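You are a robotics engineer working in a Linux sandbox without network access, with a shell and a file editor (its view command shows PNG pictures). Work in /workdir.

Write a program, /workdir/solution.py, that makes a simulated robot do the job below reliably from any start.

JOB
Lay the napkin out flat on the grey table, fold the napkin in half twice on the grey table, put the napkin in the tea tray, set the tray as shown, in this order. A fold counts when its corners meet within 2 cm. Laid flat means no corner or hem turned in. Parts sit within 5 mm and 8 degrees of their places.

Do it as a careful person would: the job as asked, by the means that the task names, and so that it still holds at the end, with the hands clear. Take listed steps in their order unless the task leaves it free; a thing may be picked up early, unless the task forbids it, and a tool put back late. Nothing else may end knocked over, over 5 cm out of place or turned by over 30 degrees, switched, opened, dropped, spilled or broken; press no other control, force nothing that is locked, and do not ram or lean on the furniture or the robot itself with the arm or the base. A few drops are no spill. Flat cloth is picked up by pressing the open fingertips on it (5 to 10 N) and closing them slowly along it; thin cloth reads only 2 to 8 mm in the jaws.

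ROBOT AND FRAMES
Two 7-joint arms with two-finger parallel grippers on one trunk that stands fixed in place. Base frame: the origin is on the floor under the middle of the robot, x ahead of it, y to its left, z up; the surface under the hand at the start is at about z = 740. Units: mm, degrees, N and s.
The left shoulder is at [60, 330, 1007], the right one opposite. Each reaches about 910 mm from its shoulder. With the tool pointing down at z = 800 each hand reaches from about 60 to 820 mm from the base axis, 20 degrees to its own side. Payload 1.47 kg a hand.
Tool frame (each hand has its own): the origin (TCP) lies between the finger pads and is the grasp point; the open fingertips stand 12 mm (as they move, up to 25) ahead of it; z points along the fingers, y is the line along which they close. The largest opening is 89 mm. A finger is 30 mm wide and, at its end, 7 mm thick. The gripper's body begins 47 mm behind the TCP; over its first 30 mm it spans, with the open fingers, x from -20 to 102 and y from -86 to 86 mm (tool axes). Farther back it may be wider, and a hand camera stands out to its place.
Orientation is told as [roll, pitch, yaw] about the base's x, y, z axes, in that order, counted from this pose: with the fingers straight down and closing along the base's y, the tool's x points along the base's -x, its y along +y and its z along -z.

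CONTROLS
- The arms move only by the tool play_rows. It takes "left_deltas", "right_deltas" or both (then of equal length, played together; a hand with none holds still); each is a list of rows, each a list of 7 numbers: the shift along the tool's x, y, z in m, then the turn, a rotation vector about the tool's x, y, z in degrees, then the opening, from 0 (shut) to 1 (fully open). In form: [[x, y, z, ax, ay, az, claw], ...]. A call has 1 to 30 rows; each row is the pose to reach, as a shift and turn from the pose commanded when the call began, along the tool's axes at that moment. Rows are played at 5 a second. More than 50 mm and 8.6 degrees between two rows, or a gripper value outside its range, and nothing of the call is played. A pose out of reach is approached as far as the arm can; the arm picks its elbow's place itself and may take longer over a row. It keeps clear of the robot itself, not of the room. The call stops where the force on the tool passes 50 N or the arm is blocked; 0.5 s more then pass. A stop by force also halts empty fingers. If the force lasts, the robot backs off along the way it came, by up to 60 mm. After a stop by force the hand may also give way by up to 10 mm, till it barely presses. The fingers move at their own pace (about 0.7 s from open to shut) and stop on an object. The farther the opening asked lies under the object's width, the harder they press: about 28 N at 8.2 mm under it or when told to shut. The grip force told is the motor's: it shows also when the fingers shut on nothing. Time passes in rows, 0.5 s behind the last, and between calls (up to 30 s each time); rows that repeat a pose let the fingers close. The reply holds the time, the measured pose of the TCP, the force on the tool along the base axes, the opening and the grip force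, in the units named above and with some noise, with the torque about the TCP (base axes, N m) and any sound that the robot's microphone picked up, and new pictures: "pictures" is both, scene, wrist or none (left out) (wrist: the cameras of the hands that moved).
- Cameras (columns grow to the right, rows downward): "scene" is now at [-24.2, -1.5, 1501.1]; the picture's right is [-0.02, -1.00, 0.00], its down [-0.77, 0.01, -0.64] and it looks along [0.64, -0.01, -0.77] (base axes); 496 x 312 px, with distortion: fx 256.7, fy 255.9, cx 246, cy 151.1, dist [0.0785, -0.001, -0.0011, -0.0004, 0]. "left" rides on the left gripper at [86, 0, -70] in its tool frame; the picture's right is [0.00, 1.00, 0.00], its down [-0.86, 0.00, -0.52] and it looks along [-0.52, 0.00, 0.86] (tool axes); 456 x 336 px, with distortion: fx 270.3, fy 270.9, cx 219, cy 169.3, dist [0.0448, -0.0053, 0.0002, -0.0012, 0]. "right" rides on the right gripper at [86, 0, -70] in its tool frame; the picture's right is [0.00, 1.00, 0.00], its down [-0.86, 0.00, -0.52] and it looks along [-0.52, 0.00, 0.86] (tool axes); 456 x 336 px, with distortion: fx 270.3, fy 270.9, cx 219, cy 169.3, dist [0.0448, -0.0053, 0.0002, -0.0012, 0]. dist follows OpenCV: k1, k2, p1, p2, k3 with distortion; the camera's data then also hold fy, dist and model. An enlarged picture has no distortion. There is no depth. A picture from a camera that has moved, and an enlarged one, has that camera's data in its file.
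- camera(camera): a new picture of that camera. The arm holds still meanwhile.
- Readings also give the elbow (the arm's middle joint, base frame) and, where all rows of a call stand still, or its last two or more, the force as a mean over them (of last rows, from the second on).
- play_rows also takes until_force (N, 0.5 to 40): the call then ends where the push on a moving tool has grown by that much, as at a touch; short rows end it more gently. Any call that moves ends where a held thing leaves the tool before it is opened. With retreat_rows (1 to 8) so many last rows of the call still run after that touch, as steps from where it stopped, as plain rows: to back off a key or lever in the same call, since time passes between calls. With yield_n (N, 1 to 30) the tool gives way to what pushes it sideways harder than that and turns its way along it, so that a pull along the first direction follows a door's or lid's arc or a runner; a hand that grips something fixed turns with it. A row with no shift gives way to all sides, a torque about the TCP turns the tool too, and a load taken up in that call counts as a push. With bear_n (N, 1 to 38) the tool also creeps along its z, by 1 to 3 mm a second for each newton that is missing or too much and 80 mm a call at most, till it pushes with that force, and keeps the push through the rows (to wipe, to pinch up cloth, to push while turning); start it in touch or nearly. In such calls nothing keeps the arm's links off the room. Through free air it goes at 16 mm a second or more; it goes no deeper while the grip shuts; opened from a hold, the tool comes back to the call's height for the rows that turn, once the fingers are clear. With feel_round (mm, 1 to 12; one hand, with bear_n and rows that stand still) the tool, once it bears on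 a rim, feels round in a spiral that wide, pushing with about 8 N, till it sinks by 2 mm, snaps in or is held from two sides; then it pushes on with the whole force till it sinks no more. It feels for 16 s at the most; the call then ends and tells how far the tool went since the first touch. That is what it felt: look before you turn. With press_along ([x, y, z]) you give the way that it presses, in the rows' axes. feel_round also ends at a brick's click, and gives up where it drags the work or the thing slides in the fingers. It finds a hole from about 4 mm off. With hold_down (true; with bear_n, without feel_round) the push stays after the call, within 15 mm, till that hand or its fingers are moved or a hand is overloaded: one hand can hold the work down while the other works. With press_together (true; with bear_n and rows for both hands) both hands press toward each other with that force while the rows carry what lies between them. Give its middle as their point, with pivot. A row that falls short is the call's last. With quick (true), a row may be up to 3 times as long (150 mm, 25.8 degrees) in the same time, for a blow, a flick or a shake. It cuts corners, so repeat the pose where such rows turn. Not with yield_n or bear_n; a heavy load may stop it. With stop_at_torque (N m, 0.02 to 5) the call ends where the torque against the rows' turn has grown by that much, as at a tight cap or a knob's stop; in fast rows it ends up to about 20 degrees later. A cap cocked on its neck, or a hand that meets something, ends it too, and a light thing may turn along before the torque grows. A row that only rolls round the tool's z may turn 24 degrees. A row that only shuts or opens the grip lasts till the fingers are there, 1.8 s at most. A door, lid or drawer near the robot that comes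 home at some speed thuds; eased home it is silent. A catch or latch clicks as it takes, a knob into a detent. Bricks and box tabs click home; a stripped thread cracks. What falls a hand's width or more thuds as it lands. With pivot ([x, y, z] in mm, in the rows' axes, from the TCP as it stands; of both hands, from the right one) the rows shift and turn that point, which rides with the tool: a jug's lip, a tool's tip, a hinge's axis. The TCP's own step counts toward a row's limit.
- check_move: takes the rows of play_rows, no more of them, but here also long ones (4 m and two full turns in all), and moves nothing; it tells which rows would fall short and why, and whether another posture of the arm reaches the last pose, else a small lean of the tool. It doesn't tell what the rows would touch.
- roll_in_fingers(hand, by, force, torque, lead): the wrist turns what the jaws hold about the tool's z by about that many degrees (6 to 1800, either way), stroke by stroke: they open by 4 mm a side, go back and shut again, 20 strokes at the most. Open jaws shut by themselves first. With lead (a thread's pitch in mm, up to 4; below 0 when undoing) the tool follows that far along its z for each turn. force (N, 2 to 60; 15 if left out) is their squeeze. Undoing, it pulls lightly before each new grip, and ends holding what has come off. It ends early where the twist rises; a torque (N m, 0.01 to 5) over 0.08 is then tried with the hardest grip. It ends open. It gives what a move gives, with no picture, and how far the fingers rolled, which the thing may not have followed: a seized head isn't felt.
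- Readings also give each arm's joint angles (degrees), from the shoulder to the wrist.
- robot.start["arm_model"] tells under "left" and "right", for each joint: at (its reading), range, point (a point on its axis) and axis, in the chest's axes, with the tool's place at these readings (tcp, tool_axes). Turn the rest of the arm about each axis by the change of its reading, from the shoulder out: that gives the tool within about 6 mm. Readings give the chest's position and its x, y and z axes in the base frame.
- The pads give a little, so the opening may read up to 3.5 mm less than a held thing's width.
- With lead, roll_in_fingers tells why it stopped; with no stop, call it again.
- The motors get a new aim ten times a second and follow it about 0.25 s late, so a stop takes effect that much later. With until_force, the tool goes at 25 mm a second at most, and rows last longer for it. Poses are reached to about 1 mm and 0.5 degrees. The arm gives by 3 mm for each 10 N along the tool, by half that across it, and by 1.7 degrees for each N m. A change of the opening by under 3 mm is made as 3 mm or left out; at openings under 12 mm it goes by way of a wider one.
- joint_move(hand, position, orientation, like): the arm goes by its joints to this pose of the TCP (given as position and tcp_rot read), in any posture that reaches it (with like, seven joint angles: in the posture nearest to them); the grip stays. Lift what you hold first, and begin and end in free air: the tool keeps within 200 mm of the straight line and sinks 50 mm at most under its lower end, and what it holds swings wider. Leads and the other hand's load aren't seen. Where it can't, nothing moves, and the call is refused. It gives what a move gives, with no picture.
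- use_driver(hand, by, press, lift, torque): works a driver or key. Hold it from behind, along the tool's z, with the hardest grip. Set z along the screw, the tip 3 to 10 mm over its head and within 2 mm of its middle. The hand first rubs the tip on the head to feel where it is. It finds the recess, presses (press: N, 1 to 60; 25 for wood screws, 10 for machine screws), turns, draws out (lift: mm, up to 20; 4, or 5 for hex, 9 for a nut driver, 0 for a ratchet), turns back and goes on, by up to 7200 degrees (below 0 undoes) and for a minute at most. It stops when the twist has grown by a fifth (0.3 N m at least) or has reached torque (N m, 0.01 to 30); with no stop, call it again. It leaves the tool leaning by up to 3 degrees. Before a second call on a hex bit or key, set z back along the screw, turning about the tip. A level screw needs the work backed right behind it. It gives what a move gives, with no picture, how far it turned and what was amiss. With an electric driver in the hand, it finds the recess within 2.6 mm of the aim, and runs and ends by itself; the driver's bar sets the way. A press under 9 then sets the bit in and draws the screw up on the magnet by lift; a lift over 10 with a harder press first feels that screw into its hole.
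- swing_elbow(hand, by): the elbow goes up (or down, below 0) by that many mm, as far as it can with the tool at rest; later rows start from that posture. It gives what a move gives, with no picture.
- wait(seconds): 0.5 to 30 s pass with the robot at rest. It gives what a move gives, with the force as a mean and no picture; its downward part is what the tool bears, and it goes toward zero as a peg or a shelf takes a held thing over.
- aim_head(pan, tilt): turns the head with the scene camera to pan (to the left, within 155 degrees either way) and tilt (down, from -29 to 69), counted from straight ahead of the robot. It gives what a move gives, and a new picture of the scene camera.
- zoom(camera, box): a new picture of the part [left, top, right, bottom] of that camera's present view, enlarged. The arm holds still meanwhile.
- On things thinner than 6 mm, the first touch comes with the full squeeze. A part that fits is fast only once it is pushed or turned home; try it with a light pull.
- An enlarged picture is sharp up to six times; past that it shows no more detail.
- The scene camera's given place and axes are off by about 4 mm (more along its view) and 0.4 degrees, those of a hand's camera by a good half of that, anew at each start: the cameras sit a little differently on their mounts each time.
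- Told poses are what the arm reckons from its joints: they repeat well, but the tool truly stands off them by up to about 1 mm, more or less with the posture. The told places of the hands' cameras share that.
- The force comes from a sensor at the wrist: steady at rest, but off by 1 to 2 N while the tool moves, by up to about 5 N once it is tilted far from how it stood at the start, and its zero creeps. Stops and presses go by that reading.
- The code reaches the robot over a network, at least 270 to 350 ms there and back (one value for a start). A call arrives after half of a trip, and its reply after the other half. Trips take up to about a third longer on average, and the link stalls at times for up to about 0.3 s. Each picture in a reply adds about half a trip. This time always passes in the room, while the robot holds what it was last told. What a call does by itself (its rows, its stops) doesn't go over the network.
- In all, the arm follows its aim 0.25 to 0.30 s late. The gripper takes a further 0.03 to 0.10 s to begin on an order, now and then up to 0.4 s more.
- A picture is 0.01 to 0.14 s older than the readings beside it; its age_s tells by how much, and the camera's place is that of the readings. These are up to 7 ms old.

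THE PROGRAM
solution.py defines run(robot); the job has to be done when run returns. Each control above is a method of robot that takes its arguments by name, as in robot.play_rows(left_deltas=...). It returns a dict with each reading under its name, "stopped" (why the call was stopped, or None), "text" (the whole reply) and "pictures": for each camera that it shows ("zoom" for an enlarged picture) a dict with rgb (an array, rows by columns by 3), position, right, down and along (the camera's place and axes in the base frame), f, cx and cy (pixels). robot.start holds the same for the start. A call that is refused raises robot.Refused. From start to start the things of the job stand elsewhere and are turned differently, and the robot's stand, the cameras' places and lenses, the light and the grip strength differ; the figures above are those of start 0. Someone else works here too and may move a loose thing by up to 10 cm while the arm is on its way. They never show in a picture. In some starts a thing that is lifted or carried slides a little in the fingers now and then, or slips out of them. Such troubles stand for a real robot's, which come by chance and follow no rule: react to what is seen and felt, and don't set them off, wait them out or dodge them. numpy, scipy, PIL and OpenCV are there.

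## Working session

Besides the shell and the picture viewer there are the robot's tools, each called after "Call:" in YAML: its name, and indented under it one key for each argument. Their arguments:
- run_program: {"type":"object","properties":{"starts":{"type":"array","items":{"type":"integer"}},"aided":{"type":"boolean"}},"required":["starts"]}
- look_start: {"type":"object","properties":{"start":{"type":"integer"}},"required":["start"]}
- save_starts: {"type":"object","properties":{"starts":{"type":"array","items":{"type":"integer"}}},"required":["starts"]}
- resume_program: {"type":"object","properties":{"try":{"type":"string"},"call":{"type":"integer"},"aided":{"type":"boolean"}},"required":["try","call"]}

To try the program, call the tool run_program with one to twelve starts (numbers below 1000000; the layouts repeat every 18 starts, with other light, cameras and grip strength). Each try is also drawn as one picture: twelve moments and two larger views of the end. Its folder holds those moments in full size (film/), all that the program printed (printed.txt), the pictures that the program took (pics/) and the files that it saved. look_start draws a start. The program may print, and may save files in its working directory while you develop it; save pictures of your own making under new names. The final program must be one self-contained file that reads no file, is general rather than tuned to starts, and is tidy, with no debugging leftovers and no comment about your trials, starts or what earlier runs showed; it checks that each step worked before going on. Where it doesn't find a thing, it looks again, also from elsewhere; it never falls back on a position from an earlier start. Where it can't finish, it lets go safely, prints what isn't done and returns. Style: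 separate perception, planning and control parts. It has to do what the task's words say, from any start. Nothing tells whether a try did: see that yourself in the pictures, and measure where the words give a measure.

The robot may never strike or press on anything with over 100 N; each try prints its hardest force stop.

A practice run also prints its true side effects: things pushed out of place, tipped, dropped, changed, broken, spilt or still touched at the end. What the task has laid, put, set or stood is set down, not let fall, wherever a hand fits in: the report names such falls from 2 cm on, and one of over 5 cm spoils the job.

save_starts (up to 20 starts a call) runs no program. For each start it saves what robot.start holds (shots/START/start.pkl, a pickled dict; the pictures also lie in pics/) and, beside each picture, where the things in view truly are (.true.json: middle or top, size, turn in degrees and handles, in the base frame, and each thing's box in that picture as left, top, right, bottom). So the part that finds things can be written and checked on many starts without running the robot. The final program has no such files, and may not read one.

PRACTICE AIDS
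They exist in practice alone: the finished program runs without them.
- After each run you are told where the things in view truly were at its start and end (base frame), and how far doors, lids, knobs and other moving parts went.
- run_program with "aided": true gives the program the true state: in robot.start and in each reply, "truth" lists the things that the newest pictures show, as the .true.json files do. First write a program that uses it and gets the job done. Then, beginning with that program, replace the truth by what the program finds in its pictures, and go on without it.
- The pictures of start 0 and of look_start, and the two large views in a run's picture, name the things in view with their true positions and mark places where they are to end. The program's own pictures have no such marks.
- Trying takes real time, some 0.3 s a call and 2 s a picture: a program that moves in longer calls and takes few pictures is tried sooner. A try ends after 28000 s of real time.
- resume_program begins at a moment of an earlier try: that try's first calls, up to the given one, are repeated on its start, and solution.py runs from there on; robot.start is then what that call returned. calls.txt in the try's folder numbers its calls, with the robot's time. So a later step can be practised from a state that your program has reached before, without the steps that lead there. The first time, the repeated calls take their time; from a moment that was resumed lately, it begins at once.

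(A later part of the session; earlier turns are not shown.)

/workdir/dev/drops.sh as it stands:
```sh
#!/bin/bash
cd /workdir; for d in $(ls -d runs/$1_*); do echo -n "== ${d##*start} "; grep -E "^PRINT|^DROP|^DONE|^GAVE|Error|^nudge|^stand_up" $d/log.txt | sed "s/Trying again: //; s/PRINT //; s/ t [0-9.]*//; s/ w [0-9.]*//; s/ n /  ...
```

```bash
cd /workdir; bash dev/drops.sh 069
```

```text
== 211 DROP 22;DROP 73;stand_up 90 beaker ;DROP 151;164 met caddy.;176 met caddy.;188 met caddy.;200 met caddy.;212 met caddy.;GAVE UP met caddy;

== 214 DROP 22;DROP 73;stand_up 90 beaker ;stand_up 149 caddy ;DROP 158;stand_up 175 caddy ;DONE;

== 215 DROP 39;92 met beaker.;stand_up 139 caddy ;DROP 148;DONE;

== 216 DROP 39;DROP 92;stand_up 123 beaker ;DROP 149;stand_up 166 caddy ;DONE;

== 217 DROP 39;DROP 92;stand_up 134 beaker ;stand_up 145 beaker ;169 met caddy.;DROP 199;DONE;

== 218 DROP 39;DROP 92;stand_up 111 beaker ;DROP 151;stand_up 168 caddy ;DONE;

== 219 DROP 22;DROP 90;DROP 136;stand_up 153 caddy ;stand_up 164 caddy ;DONE;

== 220 22 SLIP.;DROP 55;74 met saucer.;125 met beaker.;DROP 170;DONE;

== 221 DROP 22;DROP 73;stand_up 90 beaker ;DROP 147;162 SLIP.;stand_up 178 caddy ;DONE;

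== 222 DROP 22;DROP 73;stand_up 90 beaker ;DROP 147;stand_up 164 caddy ;DONE;

== 224 DROP 39;59 the saucer is not in the fingers.;82 SLIP.;100 met saucer.;117 met saucer.;134 met saucer.;151 met saucer.;168 met saucer.;GAVE UP met saucer;

== 229 DROP 39;DROP 92;117 no beaker is to be seen.;140 no beaker is to be seen.;163 no beaker is to be seen.;186 no beaker is to be seen.;209 no beaker is to be seen.;232 no beaker is to be seen.;GAVE UP no beaker is to be seen;
```

```bash
cd /workdir && wc -l src/*.py && cat src/00_head.py src/10_geometry.py src/20_pictures.py
```

```text
   46 src/00_head.py
  128 src/10_geometry.py
  130 src/20_pictures.py
  190 src/22_napkin.py
  214 src/24_tea_set.py
  130 src/30_planning.py
  101 src/32_tea_plan.py
  146 src/40_control.py
  332 src/50_napkin_steps.py
  242 src/52_tray_steps.py
   38 src/60_job.py
 1697 total
"""Lay a napkin flat, fold it twice, put it in the tea tray and set the tray.

Parts: geometry, perception, planning, control, and the steps of the job.
Lengths are in mm, angles in degrees, places in the robot's base frame.
"""
from collections import namedtuple
from contextlib import suppress
from functools import partial
from itertools import product

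import cv2
import numpy as np
from scipy import ndimage, optimize
from scipy.spatial.transform import Rotation

HANDS = ("left", "right")
SIDE = {"left": 1, "right": -1}
SHOULDER = {"left": np.array([60.0, 330.0, 1007.0]), "right": np.array([60.0, -330.0, 1007.0])}
LEFT_HAND_RANGE = (850.0, -77.0)            # the farthest ahead and to the right that it can press on the table
HAND_CAMERA = np.array([86.0, 0.0, -70.0])  # in the tool's frame
CAMERA_SLANT = 31.0                         # between the hand camera's view and the fingers
FINGER_DEPTH = 97.0                         # how far ahead of that camera the fingers are
FULL_OPEN = 88.8
TABLE = 740.0                               # height of the table's top
NAPKIN = 294.0                              # side of the napkin
STRIPE = 6.0                                # width of its white stripes, one of which lies along a hem
STRIPE_PITCH = NAPKIN / 10
CORNERS = np.array([(1, 1), (-1, 1), (-1, -1), (1, -1)])
TRAY_SIZE = (230.0, 320.0)
TRAY_FLOOR = 5.0                            # over the table
TRAY_RIM = 18.0
BED_SIZE = (218.0, 208.0)                   # of the tray's compartment for the napkin


class Failed(Exception):
    """A step of the job could not be done."""


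class Blocked(Failed):
    """A finger has met something on its way round a part."""


class Slipped(Failed):
    """What a hand held has left it."""


# ----------------------------------------------------------------------------
# Geometry
#
# A pose is an array [x, y, z, heading, lean_x, lean_y, opening]. The heading is the
# side on which the hand's camera sits, the lean is the way the fingers point away
# from straight down. Poses of this form can be blended linearly.
# ----------------------------------------------------------------------------

def unit(degrees):
    return np.array([np.cos(np.radians(degrees)), np.sin(np.radians(degrees))])


def azimuth(v):
    return float(np.degrees(np.arctan2(v[1], v[0])))


def wrap(degrees, around=0.0):
    return (degrees - around + 180.0) % 360.0 - 180.0 + around


def distance(a, b):
    return float(np.linalg.norm(np.asarray(a, float) - b))


def leaning(lean):
    return Rotation.from_rotvec([lean[1], -lean[0], 0.0], degrees=True)


def tool_axes(heading, lean):
    """The tool's x, y and z as the columns of a matrix."""
    turn = leaning(lean) * Rotation.from_euler("z", heading, degrees=True)
    return turn.as_matrix() @ np.diag([1.0, -1.0, -1.0])


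def axes_of(pose):
    return tool_axes(pose[3], pose[4:6])


def heading_and_lean(axes):
    along = axes[:, 2]
    lean = np.degrees(np.arctan2(np.hypot(*along[:2]), -along[2])) * unit(azimuth(along))
    return azimuth(leaning(lean).inv().apply(axes[:, 0])), lean


def finger_length(opening):
    """How far the fingertips stand ahead of the TCP: the fingers swing on links."""
    return np.sqrt(62.0 ** 2 - ((opening - 13.0) / 2) ** 2) - 36.8


def tcp_at(point, heading, lean=(0, 0), opening=0.0):
    return np.array([*point, heading, *lean, opening], float)


def pinch_at(point, heading, lean=(0, 0), opening=0.0):
    """The pose in which the fingertips, once shut, meet at the point."""
    return tcp_at(point - tool_axes(heading, lean)[:, 2] * finger_length(0.0), heading, lean, opening)


def tips_at(point, heading, lean=(0, 0), opening=0.0):
    """The pose with the fingertips on either side of the point, their lowest edge at its height."""
    axes = tool_axes(heading, lean)
    tcp = point - axes[:, 2] * finger_length(opening)
    tcp[2] += 13.0 * abs(axes[2, 0]) + (opening / 2 + 5.0) * abs(axes[2, 1])
    return tcp_at(tcp, heading, lean, opening)


def lower_finger_at(point, heading, lean, opening):
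    """The pose of a leaning tool with the inner edge of its lower fingertip at the point."""
    axes = tool_axes(heading, lean)
    upward = axes[:, 1] * np.sign(axes[2, 1])
    return tcp_at(point + upward * opening / 2 - axes[:, 2] * finger_length(opening), heading, lean, opening)


def camera_at(point, heading):
    """The pose in which the hand's camera is at the point and looks straight down."""
    lean = CAMERA_SLANT * unit(heading)
    return tcp_at(point - tool_axes(heading, lean) @ HAND_CAMERA, heading, lean, FULL_OPEN)


def over_table(xy, height):
    return np.array([xy[0], xy[1], TABLE + height])


def shifted(pose, by):
    return pose + np.r_[by, 0, 0, 0, 0]


def opened(pose, opening):
    return np.r_[pose[:6], opening]


def lean_to_reach(hand, point, spare=15.0):
    """The least lean, away from the shoulder, with which the fingertips reach the point."""
    out = point[:2] - SHOULDER[hand][:2]
    for degrees in range(61):
        cos, sin = unit(degrees)
        wrist = (np.hypot(*out) - 76 * cos - 272 * sin, point[2] + 272 * cos - 76 * sin - SHOULDER[hand][2])
        if np.hypot(*wrist) < 648.0 - spare:
            break
    return degrees * unit(azimuth(out))


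def arm_span(hand, pose):
    """How far the wrist is from the shoulder: the arm works well between 250 and 620."""
    along = axes_of(pose)[:, 2]
    wrist = pose[:3] - 247 * along - SHOULDER[hand]
    aside = np.linalg.norm(np.cross(wrist, along))
    return float(np.hypot(wrist @ along, aside - 76))


def hand_balls(pose):
    """Centres and radii of balls that wrap the fingers, the gripper, its camera and the wrist."""
    half = pose[6] / 2
    balls = [(92, 0, -78, 26), (62, 0, -110, 16), (-55, 0, -150, 25), (0, 0, -170, 48), (0, 0, -220, 52),
             (0, 0, -265, 55)]
    for side in (-1, 1):
        balls += [(0, side * (half + 4), 8, 18), (0, side * (half + 22), -40, 26), (0, side * 28, -80, 42),
                  (0, side * 28, -125, 42)]
    balls = np.array(balls, float)
    return pose[:3] + balls[:, :3] @ axes_of(pose).T, balls[:, 3]


def gap_between(pose, other):
    (centres, radii), (other_centres, other_radii) = hand_balls(pose), hand_balls(other)
    spans = np.linalg.norm(centres[:, None] - other_centres[None], axis=2)
    return float((spans - radii[:, None] - other_radii[None]).min())


# ----------------------------------------------------------------------------
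# Perception: pictures and the table
# ----------------------------------------------------------------------------

def project(picture, points):
    """Pixel places of points given in the base frame."""
    rays = np.asarray(points, float) - picture["position"]
    depth = np.maximum(rays @ picture["along"], 1e-3)
    x, y = rays @ picture["right"] / depth, rays @ picture["down"] / depth
    k1, k2, p1, p2, k3 = picture.get("dist", (0,) * 5)
    r2 = np.minimum(x * x + y * y, 4.0)
    gain = 1 + r2 * (k1 + r2 * (k2 + r2 * k3))
    x, y = (x * gain + 2 * p1 * x * y + p2 * (r2 + 2 * x * x), y * gain + p1 * (r2 + 2 * y * y) + 2 * p2 * x * y)
    return np.stack([picture["cx"] + picture["f"] * x, picture["cy"] + picture.get("fy", picture["f"]) * y], -1)


def sample(image, pixels):
    """The image's values at any array of pixel places."""
    coordinates = [pixels[..., 1], pixels[..., 0]]
    if image.ndim == 2:
        return ndimage.map_coordinates(image, coordinates, output=float, order=1, mode="nearest")
    return np.stack([sample(image[..., k], pixels) for k in range(image.shape[2])], -1)


def tones(rgb):
    """Logarithms of brightness, red over green and green over blue: shade shifts only the first."""
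    red, green, blue = np.moveaxis(np.log(np.asarray(rgb, np.float32) + 4), -1, 0)
    return np.stack([green, red - green, green - blue], -1)


def disc(radius):
    return cv2.getStructuringElement(cv2.MORPH_ELLIPSE, (2 * int(radius) + 1,) * 2)


def grown(mask, by):
    """The mask grown, or shrunk for a negative number, by so many pixels."""
    return (cv2.dilate if by > 0 else cv2.erode)(mask.astype(np.uint8), disc(abs(by))) > 0


def blobs(mask, least_area=1):
    """The mask's connected pieces, the largest first."""
    count, labels, stats, _ = cv2.connectedComponentsWithStats(mask.astype(np.uint8))
    areas = stats[:, cv2.CC_STAT_AREA]
    return [labels == k for k in sorted(range(1, count), key=lambda k: -areas[k]) if areas[k] >= least_area]


def fit_line(along, across, tolerance):
    """Offset and slope of the line through most of the points, and the share of them on it."""
    slopes = np.linspace(-0.12, 0.12, 49)
    misses = [np.median(abs(across - s * along - np.median(across - s * along))) for s in slopes]
    slope = slopes[int(np.argmin(misses))]
    offset = np.median(across - slope * along)
    for _ in range(3):
        near = abs(across - offset - slope * along) < tolerance
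        if near.sum() > 5:
            slope, offset = np.polyfit(along[near], across[near], 1)
    return offset, slope, near.mean()


class TopView:
    """A picture redrawn as if from straight above: columns run along x, rows along y."""

    def __init__(self, picture, centre, half, scale=1.0, height=TABLE, fingers=False):
        self.picture, self.scale, self.height = picture, scale, height
        self.origin = np.asarray(centre[:2], float) - half
        steps = np.arange(0, 2 * half, scale)
        self.x, self.y = np.meshgrid(self.origin[0] + steps, self.origin[1] + steps)
        pixels = project(picture, np.stack([self.x, self.y, np.full_like(self.x, height)], -1)).astype(np.float32)
        column, row = pixels[..., 0], pixels[..., 1]
        rows, columns = picture["rgb"].shape[:2]
        self.seen = (column > 1) & (column < columns - 2) & (row > 1) & (row < rows - 2)
        self.rgb = cv2.remap(picture["rgb"], column, row, cv2.INTER_CUBIC, borderMode=cv2.BORDER_REPLICATE)
        self.tones = tones(cv2.GaussianBlur(self.rgb.astype(np.float32), (0, 0), 0.8))
        if fingers:
            beside = (row > 0.6 * rows) & (abs(column - picture["cx"]) > 0.16 * columns)
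            black = (self.tones[..., 0] < np.median(self.tones[..., 0][self.seen]) - 0.6) & (self.tones[..., 1] < 0.25)
            self.seen &= ~grown(beside & black, 5 / scale)

    def place(self, pixels):
        return self.origin + np.asarray(pixels, float) * self.scale

    def pixel(self, places):
        return (np.asarray(places, float) - self.origin) / self.scale

    def at(self, image, places):
        return sample(image, self.pixel(places))

    def places(self, mask):
        return np.stack([self.x[mask], self.y[mask]], 1)


class Edge(namedtuple("Edge", "offset slope")):
    """An edge of the table: x as a function of y for the near one, y of x for the left one."""

    def __call__(self, along):
        return self.offset + self.slope * along


def find_edge(view, inside, hidden, side):
    """The first long straight step in colour, going from a point on the table to its near or left side."""
    arrange = (lambda a: a[:, ::-1]) if side == "near" else (lambda a: np.swapaxes(a, 0, 1))
    outward, along = (view.x, view.y) if side == "near" else (view.y, view.x)
    start = inside[0 if side == "near" else 1]
    outward, along = arrange(outward)[0], arrange(along)[:, 0]
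    colours = ndimage.gaussian_filter(arrange(view.tones) * [1.0, 2.0, 2.0], (2, 0, 0))
    step = np.linalg.norm(ndimage.gaussian_filter1d(colours, 1.5, axis=1, order=1), axis=2) / view.scale
    usable = arrange(grown(view.seen, -4) & ~grown(hidden, 14 / view.scale))
    strong = ndimage.maximum_filter1d(step > 0.035, 5, axis=1) & usable
    first = int(np.argmin(abs(outward - start)))
    rows = np.arange(len(along))
    best = []
    for slope in np.linspace(-0.1, 0.1, 21):
        columns = np.arange(len(outward))[None] + np.round(slope * (rows - rows.mean())).astype(int)[:, None]
        columns = np.clip(columns, 0, len(outward) - 1)
        hits = strong[rows[:, None], columns].sum(0) * view.scale
        room = usable[rows[:, None], columns].sum(0) * view.scale
        best += [(k, hits[k], columns[:, k]) for k in np.flatnonzero((hits > 120) & (hits > 0.55 * room)) if k > first]
    if not best:
        return None
    nearest = min(k for k, _, _ in best)
    line = max((c for c in best if c[0] < nearest + 16 / view.scale), key=lambda c: c[1])[2]
    points = []
    for row in np.flatnonzero(strong[rows, line]):
        window = np.arange(max(line[row] - 5, 0), min(line[row] + 6, len(outward)))
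        weights = np.maximum(step[row, window] - 0.6 * step[row, window].max(), 0)
        points.append((along[row], np.average(outward[window], weights=weights + 1e-9)))
    offset, slope, _ = fit_line(*np.transpose(points), 1.5)
    return Edge(offset, slope)
```

```bash
cd /workdir && cat src/24_tea_set.py src/32_tea_plan.py
```

```text
# ----------------------------------------------------------------------------
# Perception: the tea set
#
# Colours are taken relative to the table's grey, which removes the camera's cast.
# ----------------------------------------------------------------------------

def ramp(values, low, high):
    return np.clip((values - low) / (high - low), 0, 1).astype(np.float32)


def redness(colours):
    return ramp(colours[..., 1] - colours[..., 2], 0.3, 0.7)


def is_copper(colours):
    return (colours[..., 1] > 0.36) & (colours[..., 2] > 0.31) & (colours[..., 1] - colours[..., 2] < 0.3)


def is_green(colours):
    return (colours[..., 1] < -0.12) & (colours[..., 2] > 0.04)


def red_edges(colours, scale):
    return ramp(np.hypot(*np.gradient(cv2.GaussianBlur(redness(colours), (0, 0), 1.0 / scale), scale)), 0, 0.22)


def green_lines(colours, scale):
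    warmth = cv2.GaussianBlur(colours[..., 1].astype(np.float32), (0, 0), 1.0 / scale)
    dip = cv2.morphologyEx(warmth, cv2.MORPH_BLACKHAT, disc(7 / scale))
    return ramp(dip, 0.012, 0.04 if scale > 0.7 else 0.08) * (warmth < 0.07)


def brass_lines(colours, scale):
    return ramp(cv2.morphologyEx(colours[..., 0].astype(np.float32), cv2.MORPH_TOPHAT, disc(4 / scale)), 0.08, 0.3)


# A round thing and the circle by which it is found: that circle's usual height over the table,
# the filter that brings it out, and how much of it has to show.
Kind = namedtuple("Kind", "name radius height level lines least")
SAUCER = Kind("saucer", 28.8, 13.5, 17.0, red_edges, 0.33)
BEAKER = Kind("beaker", 23.3, 50.0, 57.0, green_lines, 0.58)
CADDY = Kind("caddy", 22.0, 60.0, 65.0, None, None)
WIDE_RING = Kind("wide ring", 32.4, 2.0, TRAY_FLOOR + 2, brass_lines, 0.36)
SMALL_RING = Kind("small ring", 25.4, 2.0, TRAY_FLOOR + 2, brass_lines, 0.36)

# The parts that can fall over: their radii at heights over their middle, and how their colour stands out.
WARM, GREEN = (0, 3, 3), (0, -7, 0)
PROFILE = {CADDY: ((-29.3, 22), (29.3, 22)), BEAKER: ((-25, 15), (-8, 23.8), (25, 24.6))}
TINT = {CADDY: WARM, BEAKER: GREEN}
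HAS_COLOUR = {CADDY: is_copper, BEAKER: is_green}


class Part(namedtuple("Part", "centre axis", defaults=[(0.0, 0.0, 1.0)])):
    @property
    def place(self):
        return self.centre[:2]

    @property
    def tilt(self):
        return float(np.degrees(np.arccos(np.clip(self.axis[2], -1, 1))))

    @property
    def stands(self):
        return self.tilt < 8


def table_grey(picture, near):
    """The table's colour in a picture that shows more bare table than anything else."""
    view = TopView(picture, picture["position"], 350, 3.0, fingers=True)
    return np.median(view.tones[view.seen & (view.x > near + 5)], axis=0)


def find_circles(picture, grey, kind, around, reach):
    """The centres of the things of that kind within reach of a place, the nearest first."""
    scale = 0.4 if reach < 80 else 1.0
    view = TopView(picture, around, reach + kind.radius + 5, scale, TABLE + kind.level, fingers=reach > 80)
    half = int((kind.radius + 4) / scale)
    steps = np.arange(-half, half + 1) * scale
    kernel = np.exp(-0.5 * (np.hypot(*np.meshgrid(steps, steps)) - kind.radius) ** 2)
    match = cv2.filter2D(kind.lines(view.tones - grey, scale) * view.seen, -1, kernel / kernel.sum())
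    match[np.hypot(view.x - around[0], view.y - around[1]) > reach] = 0
    centres = []
    while match.max() > kind.least:
        top = match >= 0.97 * match.max()
        best = view.place(np.unravel_index(match.argmax(), match.shape)[::-1])
        away = np.hypot(view.x - best[0], view.y - best[1])
        centres.append(view.places(top & (away < 3)).mean(0))
        match[away < 1.6 * kind.radius] = 0
    return sorted(centres, key=lambda centre: distance(centre, around))


def find_patches(picture, grey, near, has_colour):
    """The middles of the things of a colour on the table, the largest first."""
    view = TopView(picture, picture["position"], 450, 1.5, TABLE + 35, fingers=True)
    mask = has_colour(view.tones - grey) & view.seen & (view.x > near + 25)
    return [view.places(piece).mean(0) for piece in blobs(grown(grown(mask, -2), 3), 150)]


class Tray(namedtuple("Tray", "centre row")):
    """The tray's middle, and the direction of the row of rings: the rings lie to the left of it."""

    def place(self, along, leftward):
        return self.centre + along * unit(self.row) + leftward * unit(self.row + 90)

    def ring(self, k):
        return self.place(74.0 * k, 107.0)

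    @property
    def bed(self):
        """The middle of the napkin's compartment."""
        return self.place(0, -50.0)

    def heights(self, places):
        """How high the tray's floor, rims and divider stand at the places: nought beside the tray."""
        own = (places - self.centre) @ np.transpose([unit(self.row), unit(self.row + 90)])
        outside = (abs(own) - np.array(TRAY_SIZE) / 2).max(-1)
        on_rim = (outside > -7) | (abs(own[..., 1] - 57) < 4)
        return np.where(on_rim, TRAY_RIM, TRAY_FLOOR) * (outside < 3)

    def beds(self, places):
        """Whether all the places lie within that compartment."""
        inside = abs((places - self.bed) @ np.transpose([unit(self.row), unit(self.row + 90)]))
        return (inside < np.array(BED_SIZE) / 2).all()


def outline_contrast(picture, colours, points, tint, gap):
    """How clearly a thing of that tint ends along the outline of the points, from 0 to 1."""
    hull = cv2.convexHull(project(picture, points).astype(np.float32))[:, 0]
    sides = np.roll(hull, -1, 0) - hull
    lengths = np.linalg.norm(sides, axis=1)
    outward = sides[:, ::-1] * [1, -1] / lengths[:, None]
    pixels = hull + np.multiply.outer(np.linspace(0.05, 0.95, 10), sides)
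    step = sample(colours, pixels - gap * outward) - sample(colours, pixels + gap * outward)
    return np.average(np.tanh(step @ tint + abs(step[..., 0])).mean(0), weights=lengths)


def fit_outline(pictures, shape, tint, guesses):
    """The pose at which the points shape(pose) outline a thing of that tint, on or just over the table. Or None."""
    def misfit(pose, images, gap):
        points = shape(pose)
        afloat = max(abs(points[:, 2].min() - TABLE - 4) - 6, 0)
        return 0.01 * afloat - np.mean([outline_contrast(*pair, points, tint, gap) for pair in zip(pictures, images)])

    for gap, keep in ((8.0, 3), (4.0, 2), (1.5, 1)):
        images = [cv2.GaussianBlur(tones(picture["rgb"]), (0, 0), gap / 2) for picture in pictures]
        steps = np.eye(len(guesses[0]) + 1)[:, 1:] * 1.5 * gap
        fits = sorted((optimize.minimize(misfit, guess, (images, gap), "Nelder-Mead",
                                         options=dict(initial_simplex=guess + steps, xatol=gap / 15, fatol=1))
                       for guess in guesses), key=lambda fit: fit.fun)[:keep]
        guesses = [fit.x for fit in fits]
    return guesses[0] if fits[0].fun < -0.45 else None


def find_tray(picture, grey, near):
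    """The tray in a picture that shows most of it, or None."""
    def shape(pose):
        corners = [Tray(pose[:2], pose[2]).place(*corner) for corner in np.array(TRAY_SIZE) / 2 * CORNERS]
        return np.array([over_table(corner, height) for corner in corners for height in (8, 17)])

    view = TopView(picture, picture["position"], 450, 1.5, TABLE + 15, fingers=True)
    colours = view.tones - grey
    wood = (colours[..., 1] > 0.22) & (colours[..., 1] < 0.42) & (colours[..., 0] < -0.25) & (view.x > near + 10)
    pieces = blobs(grown(grown(wood & view.seen, -2), 4), 6000)
    if not pieces:
        return None
    centre, _, angle = cv2.minAreaRect(view.places(pieces[0]).astype(np.float32))
    pose = fit_outline([picture], shape, WARM, [np.r_[centre, angle + turn] for turn in (0, 90)])
    if pose is None:
        return None
    trays = [Tray(pose[:2], (pose[2] + 90) % 180 + turn) for turn in (-90, 90)]
    return max(trays, key=lambda tray: sum(len(find_circles(picture, grey, kind, tray.ring(k), 12))
                                           for k, kind in ((-1, WIDE_RING), (0, SMALL_RING), (1, WIDE_RING))))


def ground_heights(picture, grey, tray, places):
    """How high the bare table, the pale board or the tray stands at each place."""
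    colours = sample(tones(picture["rgb"]), project(picture, np.insert(places, 2, TABLE + 9, axis=-1))) - grey
    heights = tray.heights(places)
    return np.where(heights > 0, heights, 9.0 * (colours[..., 1] > 0.1) + 9.0 * (colours[..., 1] > 0.25))


def wall_points(centre, axis, profile, angles, towards=(1.0, 0.1, 0.01)):
    """Points on a round wall; the angles count round its axis from the given direction."""
    side = np.cross(axis, towards)
    side /= np.linalg.norm(side)
    circle = unit(angles).T @ [np.cross(side, axis), side]
    return np.array([centre + height * axis + radius * circle for height, radius in profile])


def find_body(pictures, kind, around):
    """A beaker or the caddy, standing or fallen, from pictures taken at different places. Or None."""
    def shape(pose):
        axis = leaning(pose[3:]).apply([0, 0, 1])
        return wall_points(pose[:3], axis, PROFILE[kind], np.arange(0, 360, 15.0)).reshape(-1, 3)

    turns = range(0, 180 if kind is CADDY else 360, 45)
    leans = [(0, 0)] + [80 * unit(turn) for turn in turns] + [(170, 0)] * (kind is BEAKER)
    pose = fit_outline(pictures, shape, TINT[kind], [np.r_[over_table(around, 32), lean] for lean in leans])
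    if pose is None:
        return None
    centre, axis = pose[:3], leaning(pose[3:]).apply([0, 0, 1])
    if kind is BEAKER:
        return Part(centre, axis)
    if abs(axis[2]) > 0.7:
        return Part(centre, axis * np.sign(axis[2]))
    return Part(centre, max((axis, -axis), key=lambda way: sum(groove_depth(p, centre, way) for p in pictures)))


def groove_depth(picture, centre, axis):
    """How dark a line runs round the caddy where the lid's edge would be if the axis pointed to the lid."""
    profile = [(height, CADDY.radius) for height in np.arange(6, 24, 0.5)]
    wall = wall_points(centre, axis, profile, np.arange(-45, 46, 3.0), picture["position"] - centre)
    light = sample(tones(picture["rgb"])[..., 0], project(picture, wall)).mean(1)
    return (np.minimum(light[:-10], light[10:]) - light[5:-5]).max()
# ----------------------------------------------------------------------------
# Planning: the tea set
# ----------------------------------------------------------------------------

FALLEN_GRIP = 14.0  # how far the TCP stays behind a fallen part's axis

# The pose in which a fallen part is taken, and how it is rested: the fingers' lean along the heading, and
# whether the part stands (0) or lies with its top towards the heading (1) or away from it (-1).
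Turning = namedtuple("Turning", "cost take lean side")


def strain(pose):
    """By how much a pose of the right hand lies outside the arm's easy range."""
    return max(abs(arm_span("right", pose) - 435) - 165, 0)


def headings_at(place):
    """The headings that the right hand can take at a place, the most natural first."""
    return azimuth(place - SHOULDER["right"][:2]) + np.array(sorted(range(-130, 131, 10), key=abs))


def view_from_above(place, height=250.0):
    poses = [camera_at(over_table(place, height), heading) for heading in headings_at(place)]
    return min(poses, key=strain)


def holding(kind, place, height, heading, lean):
    """The hand round an upright part, its fingertips at that height and leaning forward by lean."""
    tips = over_table(place + 12 * np.tan(np.radians(lean)) * unit(heading), height)
    return tips_at(tips, heading, lean * unit(heading), 2 * kind.radius)


def under_fingers(place, heading, runs, ground):
    """How high the ground stands under each of the two fingers, at these distances from the place between them."""
    ways = np.multiply.outer(np.multiply.outer((-1, 1), runs), unit(heading + 90))
    return ground(place + ways[:, :, None] + np.outer([-15, 0, 15], unit(heading))).max(2)


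def grasp_heading(kind, place, lean, others, ground):
    """The heading that keeps the fingers off the other parts and, at a saucer, gives both low and even ground."""
    def cost(heading):
        reach = np.multiply.outer(np.linspace(-1, 1, 15) * (kind.radius + 36), unit(heading + 90))
        crowding = sum(max(58 - np.linalg.norm(place + reach - other, axis=1).min(), 0) for other in others)
        under = under_fingers(place, heading, kind.radius + np.arange(6, 24, 3), ground) * (kind is SAUCER)
        highest = under[:, :3].max(1)
        unevenness = np.ptp(highest) + highest.max() + under.mean()
        return crowding + unevenness + strain(holding(kind, place, 10, heading, lean))

    return min(headings_at(place), key=cost)


def round_fallen(point, heading, lean, opening):
    """The hand round a fallen part, at a point of its axis."""
    return tcp_at(point - FALLEN_GRIP * tool_axes(heading, lean)[:, 2], heading, lean, opening)


def awkwardness(pose, others):
    """How far the right hand reaches into the other tall parts, and out of its easy range."""
    centres, radii = hand_balls(pose)
    crowding = sum(max((radii + 32 - np.linalg.norm(centres - over_table(other, 42), axis=1)).max(), 0)
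                   for other in others)
    roll = abs(wrap(pose[3] - azimuth(pose[:3] - SHOULDER["right"])))
    return 5 * crowding + strain(shifted(pose, [0, 0, 80] - 50 * axes_of(pose)[:, 2])) + max(roll - 120, 0) / 2


def turnings(kind, part, tray, others):
    """The ways to take a fallen part and to turn it upright, or else onto its side.

    Each is a pose of the hand relative to the part: rolled round its axis and pitched away from its top.
    """
    top = azimuth(part.axis)
    tumble = leaning(-part.tilt * unit(top)).as_matrix()
    for roll, pitch, shift in product(range(0, 360, 15), range(-120, 151, 15), (7, 0, 14)):
        axes = tumble @ tool_axes(top + roll, pitch * unit(top + roll))
        if axes[2, 2] > -0.83:
            continue
        point, (heading, lean) = part.centre + shift * part.axis, heading_and_lean(axes)
        ground = under_fingers(point[:2], heading, kind.radius + np.arange(0, 19, 3), tray.heights).max()
        lowest = point[2] - abs(axes[2]) @ [15, kind.radius + 16, 8]
        lift = max(TABLE + max(ground + 2, 8) - lowest, 0)
        take = round_fallen(point + [0, 0, lift], heading, lean, 2 * kind.radius + 18)
        side = 0 if -35 < pitch < 65 else np.sign(pitch)
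        turned = pitch - 90 * side
        cost = awkwardness(take, others) + 18 * abs(side) + 3 * max(lift - 3, 0) + 10 * abs(axes[2, 1])
        yield Turning(cost + abs(turned) / 20, take, turned, side)


def resting(kind, turning, room, others):
    """The pose in which the turned part rests on the free table, within easy reach for what comes next."""
    poses = []
    for leftward in (0, 60, 120):
        spot = np.array([max(room.near + 100, 540), max(room.right + 70, 40) + leftward])
        for heading in headings_at(spot):
            put = round_fallen(over_table(spot, kind.height / 2), heading, turning.lean * unit(heading),
                               2 * kind.radius - 9)
            top = heading + 90 - 90 * turning.side
            again = round_fallen(over_table(spot, kind.radius), top, -30 * unit(top), FULL_OPEN)
            poses.append((awkwardness(put, others) + abs(turning.side) * awkwardness(again, others), put))
    return min(poses, key=lambda pair: pair[0])[1]
```

```bash
cd /workdir && cat src/52_tray_steps.py src/60_job.py
```

```text
# ----------------------------------------------------------------------------
# Steps: the tea set
# ----------------------------------------------------------------------------

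SETTING = ((SAUCER, 1), (SAUCER, -1), (BEAKER, 1), (BEAKER, -1), (CADDY, 0))  # parts and their rings, in order
SET_SAUCER = SAUCER._replace(level=TRAY_FLOOR + SAUCER.height, least=0.2)     # glare can make it pale
STANDS_ON = {SAUCER: WIDE_RING, BEAKER: SET_SAUCER, CADDY: SMALL_RING}
GRIP_HEIGHT = 32.0   # of the fingertips over the table, on a beaker or the caddy
CARRY_HEIGHT = 80.0  # of a carried part's foot
ON_PLACE = 2.6       # how far off its place a part may be seen


class TrayWork:
    """Finds the tray and sets the parts on it, with the right hand."""

    def __init__(self, arms, room):
        self.arms, self.room = arms, room
        self.grey = self.tray = None
        self.parts = {}                  # for each kind, where such parts were last seen
        self.offsets = {}                # for each part and ring, how far from that ring its place was measured
        self.placed = set()              # the parts and rings on which the hand has set them down

    def picture(self):
        return self.arms.picture("right")

    def survey(self, wanted, name):
        """Looks over the table, from one place after another, until wanted gives something."""
        near, tray = self.room.near, None
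        for y in (-300, -520, -80, 140):
            self.arms.swing("right", camera_at(over_table([near + 140, y], 520), azimuth([300, y + 300]) * 0.8))
            picture = self.picture()
            self.grey = table_grey(picture, near) if self.grey is None else self.grey
            tray = tray or find_tray(picture, self.grey, near)
            self.tray = tray or self.tray
            self.parts = {kind: [place for place in find_circles(picture, self.grey, kind, picture["position"][:2], 420)
                                 if place[0] > near] for kind in (SAUCER, BEAKER)}
            self.parts[BEAKER] += [place for place in find_patches(picture, self.grey, near, is_green)
                                   if all(distance(place, rim) > 40 for rim in self.parts[BEAKER])]
            self.parts[CADDY] = find_patches(picture, self.grey, near, is_copper)[:1]
            found = wanted()
            if found:
                return found
        raise Failed(f"no {name} is to be seen")

    def find_tray(self):
        self.tray = None
        return self.survey(lambda: self.tray, "tray")

    def confirm_tray(self):
        """Tells where the tray stands now, as the hand's camera sees it from where it is."""
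        picture = self.picture()
        if not find_circles(picture, self.grey, SMALL_RING, self.tray.ring(0), 12):
            self.tray = find_tray(picture, self.grey, self.room.near)
        if self.tray is None:
            raise Failed("the tray is not where it was seen")
        return self.tray

    def loose(self, kind, ring):
        """The parts of that kind that are not on another ring, the nearest to this one first."""
        taken = [self.tray.ring(k) for other, k in SETTING if other is kind and k != ring]
        return sorted((place for place in self.parts[kind] if all(distance(place, t) > 20 for t in taken)),
                      key=lambda place: distance(place, self.tray.ring(ring)))

    def others(self, part, kinds):
        return [place for kind in kinds for place in self.parts[kind] if distance(place, part.place) > 35]

    def calibrate(self):
        """Sees the small ring with the hand turned two ways: the difference tells how the camera sits."""
        ring, pictures, places = self.find_tray().ring(0), [], []
        for turn in (-25, 65):
            self.arms.go("right", camera_at(over_table(ring, 250), headings_at(ring)[0] + turn))
            pictures.append(self.picture())
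            places += find_circles(pictures[-1], self.grey, SMALL_RING, ring, 15)[:1]
        if len(places) < 2:
            raise Failed("the small ring is not where the tray was seen")
        self.arms.calibrate("right", pictures, places)

    def astray(self, place):
        """Whether a beaker is on the tray, but not on a saucer's ring."""
        return self.tray.heights(place) > 0 and min(distance(place, self.tray.ring(k)) for k in (-1, 1)) > 10

    def outline(self, kind, place, picture):
        """Takes a second picture of a part, from aslant, and finds how it stands or lies."""
        pose = view_from_above(place)
        lean = pose[4:6] * 0.1 + lean_to_reach("right", over_table(place, 120))
        self.arms.go("right", tcp_at(over_table(place, 140), pose[3], lean, FULL_OPEN))
        patches = find_patches(picture, self.grey, self.room.near, HAS_COLOUR[kind])
        return find_body([picture, self.picture()], kind, next((p for p in patches if distance(p, place) < 25), place))

    def locate(self, kind, place):
        """Looks closely at the part near a place. Gives the part and the picture from above it."""
        for _ in range(2):
            self.arms.go("right", view_from_above(place))
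            picture = self.picture()
            part = kind.lines and next(map(Part, find_circles(picture, self.grey, kind, place, 35)), None)
            if kind in PROFILE and (part is None or self.astray(part.place)):
                body = self.outline(kind, place, picture)
                part = body if part is None or (body and not body.stands) else part
            if part is None:
                break
            if distance(part.place, place) < 20:
                return part, picture
            place = part.place
        raise Failed(f"the {kind.name} is not where it was seen")

    def shut_on(self, kind, pose):
        width = 2 * kind.radius
        self.arms.go("right", *[opened(pose, width + change) for change in (8, 3, -2, -9, -9, -9)])
        if not -5 < self.arms.width("right") - width < 4:
            raise Failed(f"the {kind.name} is not in the fingers")

    def pick(self, kind, place, heading, lean, play):
        """Takes an upright part. Gives the most by which its foot may lie under the fingertips."""
        def above(height):
            return opened(holding(kind, place, height, heading, lean), 2 * kind.radius + play)

        self.arms.go("right", above(110), above(74))
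        met = self.arms.creep("right", above(-8 if kind is SAUCER else GRIP_HEIGHT))
        pose = self.arms.pose("right")
        if kind is SAUCER and met and pose[2] < above(10)[2]:
            pose = shifted(self.arms.measured("right"), [0, 0, 1.5 + play / 4])
        elif met:
            raise Blocked(f"a finger met something beside the {kind.name}")
        self.shut_on(kind, pose)
        return pose[2] - above(0)[2]

    def set_down(self, kind, pose):
        """Lowers the held part towards the pose until it rests, and lets go of it."""
        if not self.arms.creep("right", pose):
            raise Failed(f"the {kind.name} met no ground")
        pose = self.arms.measured("right")
        self.arms.go("right", *[opened(pose, 2 * kind.radius + change) for change in (-2, 3, 9, 9)])
        back = -55 * axes_of(pose)[:, 2] if np.hypot(*pose[4:6]) > 25 else np.zeros(3)
        pose = opened(shifted(pose, back), 2 * kind.radius + 9)
        self.arms.go("right", pose, shifted(pose, [0, 0, TABLE + 130 - pose[2]]), step=25)

    def stand_up(self, kind, part):
        """Takes a fallen part to the free table and turns it upright there, or else onto its side. Tells where."""
        others = self.others(part, PROFILE)
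        turning = min(turnings(kind, part, self.tray, others), key=lambda way: way.cost)
        take, put = turning.take, resting(kind, turning, self.room, others)
        back = -axes_of(take)[:, 2]
        self.arms.go("right", shifted(take, 50 * back + [0, 0, 70]), shifted(take, 50 * back))
        if self.arms.creep("right", take) and distance(self.arms.measured("right")[:3], take[:3]) > 6:
            raise Failed(f"a finger met something beside the {kind.name}")
        take = shifted(self.arms.measured("right"), back)
        self.shut_on(kind, take)
        self.arms.go("right", opened(shifted(take, [0, 0, 80]), put[6]), shifted(put, [0, 0, 85]),
                     shifted(put, [0, 0, 24]), step=35, turn=6)
        self.set_down(kind, shifted(put, [0, 0, -20]))
        return (put[:3] + FALLEN_GRIP * axes_of(put)[:, 2])[:2]

    def upright(self, kind, place):
        """Locates the part near a place, after standing it up if it has fallen."""
        for _ in range(5):
            part, picture = self.locate(kind, place)
            if part.stands:
                return part, picture
            place = self.stand_up(kind, part)
        raise Failed(f"the {kind.name} does not stand")

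    def aim(self, kind, ring):
        """Looks down on the ring, or the saucer, that the part is to stand on. Tells its middle."""
        for _ in range(2):
            place = self.tray.ring(ring)
            pose = view_from_above(place)
            self.arms.go("right", shifted(pose, [*-25 * unit(pose[3]), 0]))
            for centre in find_circles(self.picture(), self.grey, STANDS_ON[kind], place, 30):
                return centre
            self.find_tray()
        raise Failed(f"the place for the {kind.name} is not to be seen")

    def carry(self, kind, part, picture, goal):
        """Takes an upright part to its goal and sets it down, or puts it back if the goal is no longer there."""
        facing = (self.tray.row + 90) % 180 - 90
        lean = 1.15 * np.linalg.norm(lean_to_reach("right", over_table(goal, CARRY_HEIGHT + GRIP_HEIGHT)))
        ground = partial(ground_heights, picture, self.grey, self.tray)
        heading = facing
        if distance(part.place, goal) > 5:
            heading = grasp_heading(kind, part.place, lean, self.others(part, self.parts), ground)
        play = 10 if kind is SAUCER and self.tray.heights(part.place) else 16
        depth = self.pick(kind, part.place, heading, lean, play)

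        def held(place, heading, foot):
            return opened(holding(kind, place, foot + depth, heading, lean), 2 * kind.radius - 9)

        def put(place, heading):
            self.arms.go("right", held(place, heading, CARRY_HEIGHT), held(place, heading, 22), step=30)
            self.set_down(kind, held(place, heading, -14))

        self.arms.go("right", held(part.place, heading, CARRY_HEIGHT), held(goal, facing, CARRY_HEIGHT), step=35)
        if all(distance(seen, goal) > 5 for seen in find_circles(self.picture(), self.grey, STANDS_ON[kind], goal, 20)):
            put(part.place, heading)
            raise Failed(f"the place for the {kind.name} has moved")
        put(goal, facing)

    def nudge(self, saucer, goal):
        """Sets the shut fingertips in a saucer that lies against a rim, and slides it towards the goal."""
        def tips(place, height):
            return tips_at(over_table(place, height), headings_at(goal)[0], lean_to_reach("right", over_table(goal, 0)))

        self.arms.rise(["right"], 50, 0)
        self.arms.go("right", tips(saucer.place, 60), tips(saucer.place, 40))
        self.arms.creep("right", tips(saucer.place, 5))
        height = self.arms.measured("right")[2] - tips(saucer.place, 0)[2]
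        self.arms.go("right", *[tips(place, height) for place in (saucer.place, goal, goal)], step=4, bear_n=3)
        self.arms.rise(["right"], 70, 0)

    def set_part(self, kind, ring):
        """Brings a part to its ring, and corrects it until it is seen to sit there."""
        place = self.survey(lambda: self.loose(kind, ring), kind.name)[0]
        if (kind, ring) not in self.offsets or distance(place, self.tray.ring(ring)) > 25:
            self.offsets[kind, ring] = self.aim(kind, ring) - self.tray.ring(ring)
        goal = self.tray.ring(ring) + self.offsets[kind, ring]
        for _ in range(4):
            part, picture = self.upright(kind, place)
            if (kind, ring) in self.placed and distance(part.place, goal) < ON_PLACE:
                return
            self.placed.discard((kind, ring))
            try:
                self.carry(kind, part, picture, goal)
            except Blocked:
                if kind is SAUCER and self.tray.heights(part.place):
                    rings = [self.tray.ring(k) + self.offsets[kind, ring] for k in (-1, 0, 1)]
                    self.nudge(part, min(rings, key=partial(distance, part.place)))
                raise
            self.placed.add((kind, ring))
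            place = goal
        raise Failed(f"the {kind.name} does not sit in its place")

    def set_tray(self):
        """Stands up what lies on the tray, sets the parts, and looks again at those that may have been disturbed."""
        self.find_tray()
        for kind in PROFILE:
            for k, place in enumerate(self.parts[kind]):
                if self.tray.heights(place):
                    self.parts[kind][k] = self.upright(kind, place)[0].place
        for kind, ring in SETTING + SETTING[2:]:
            if kind is not SAUCER or all(distance(place, self.tray.ring(ring)) > 30 for place in self.parts[BEAKER]):
                self.set_part(kind, ring)




# ----------------------------------------------------------------------------
# The job
# ----------------------------------------------------------------------------

def insist(step, recover, tries):
    """Does a step, and after a failure recovers and tries it again."""
    for left in reversed(range(tries)):
        try:
            return step()
        except Failed as failure:
            recover()
            if not left:
                raise
            print(f"Trying again: {failure}.")


def run(robot):
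    arms = Arms(robot)
    napkin = NapkinWork(arms)
    undone = "the napkin is not folded and stowed, and the tray is not set"
    try:
        napkin.find()
        tea = TrayWork(arms, napkin.room)
        insist(partial(napkin.fold_and_stow, tea), napkin.recover, 3)
        undone = "the tray is not fully set"
        free_hand = partial(arms.let_go, "right")
        insist(tea.calibrate, free_hand, 3)
        insist(tea.set_tray, free_hand, 9)
        print("Done: the napkin lies folded in the tray, and the tray is set.")
    except Failed as failure:
        print(f"Not done: {undone}, because {failure}.")
    for hand in HANDS:
        with suppress(Failed):
            arms.swing(hand, PARKED[hand])
```

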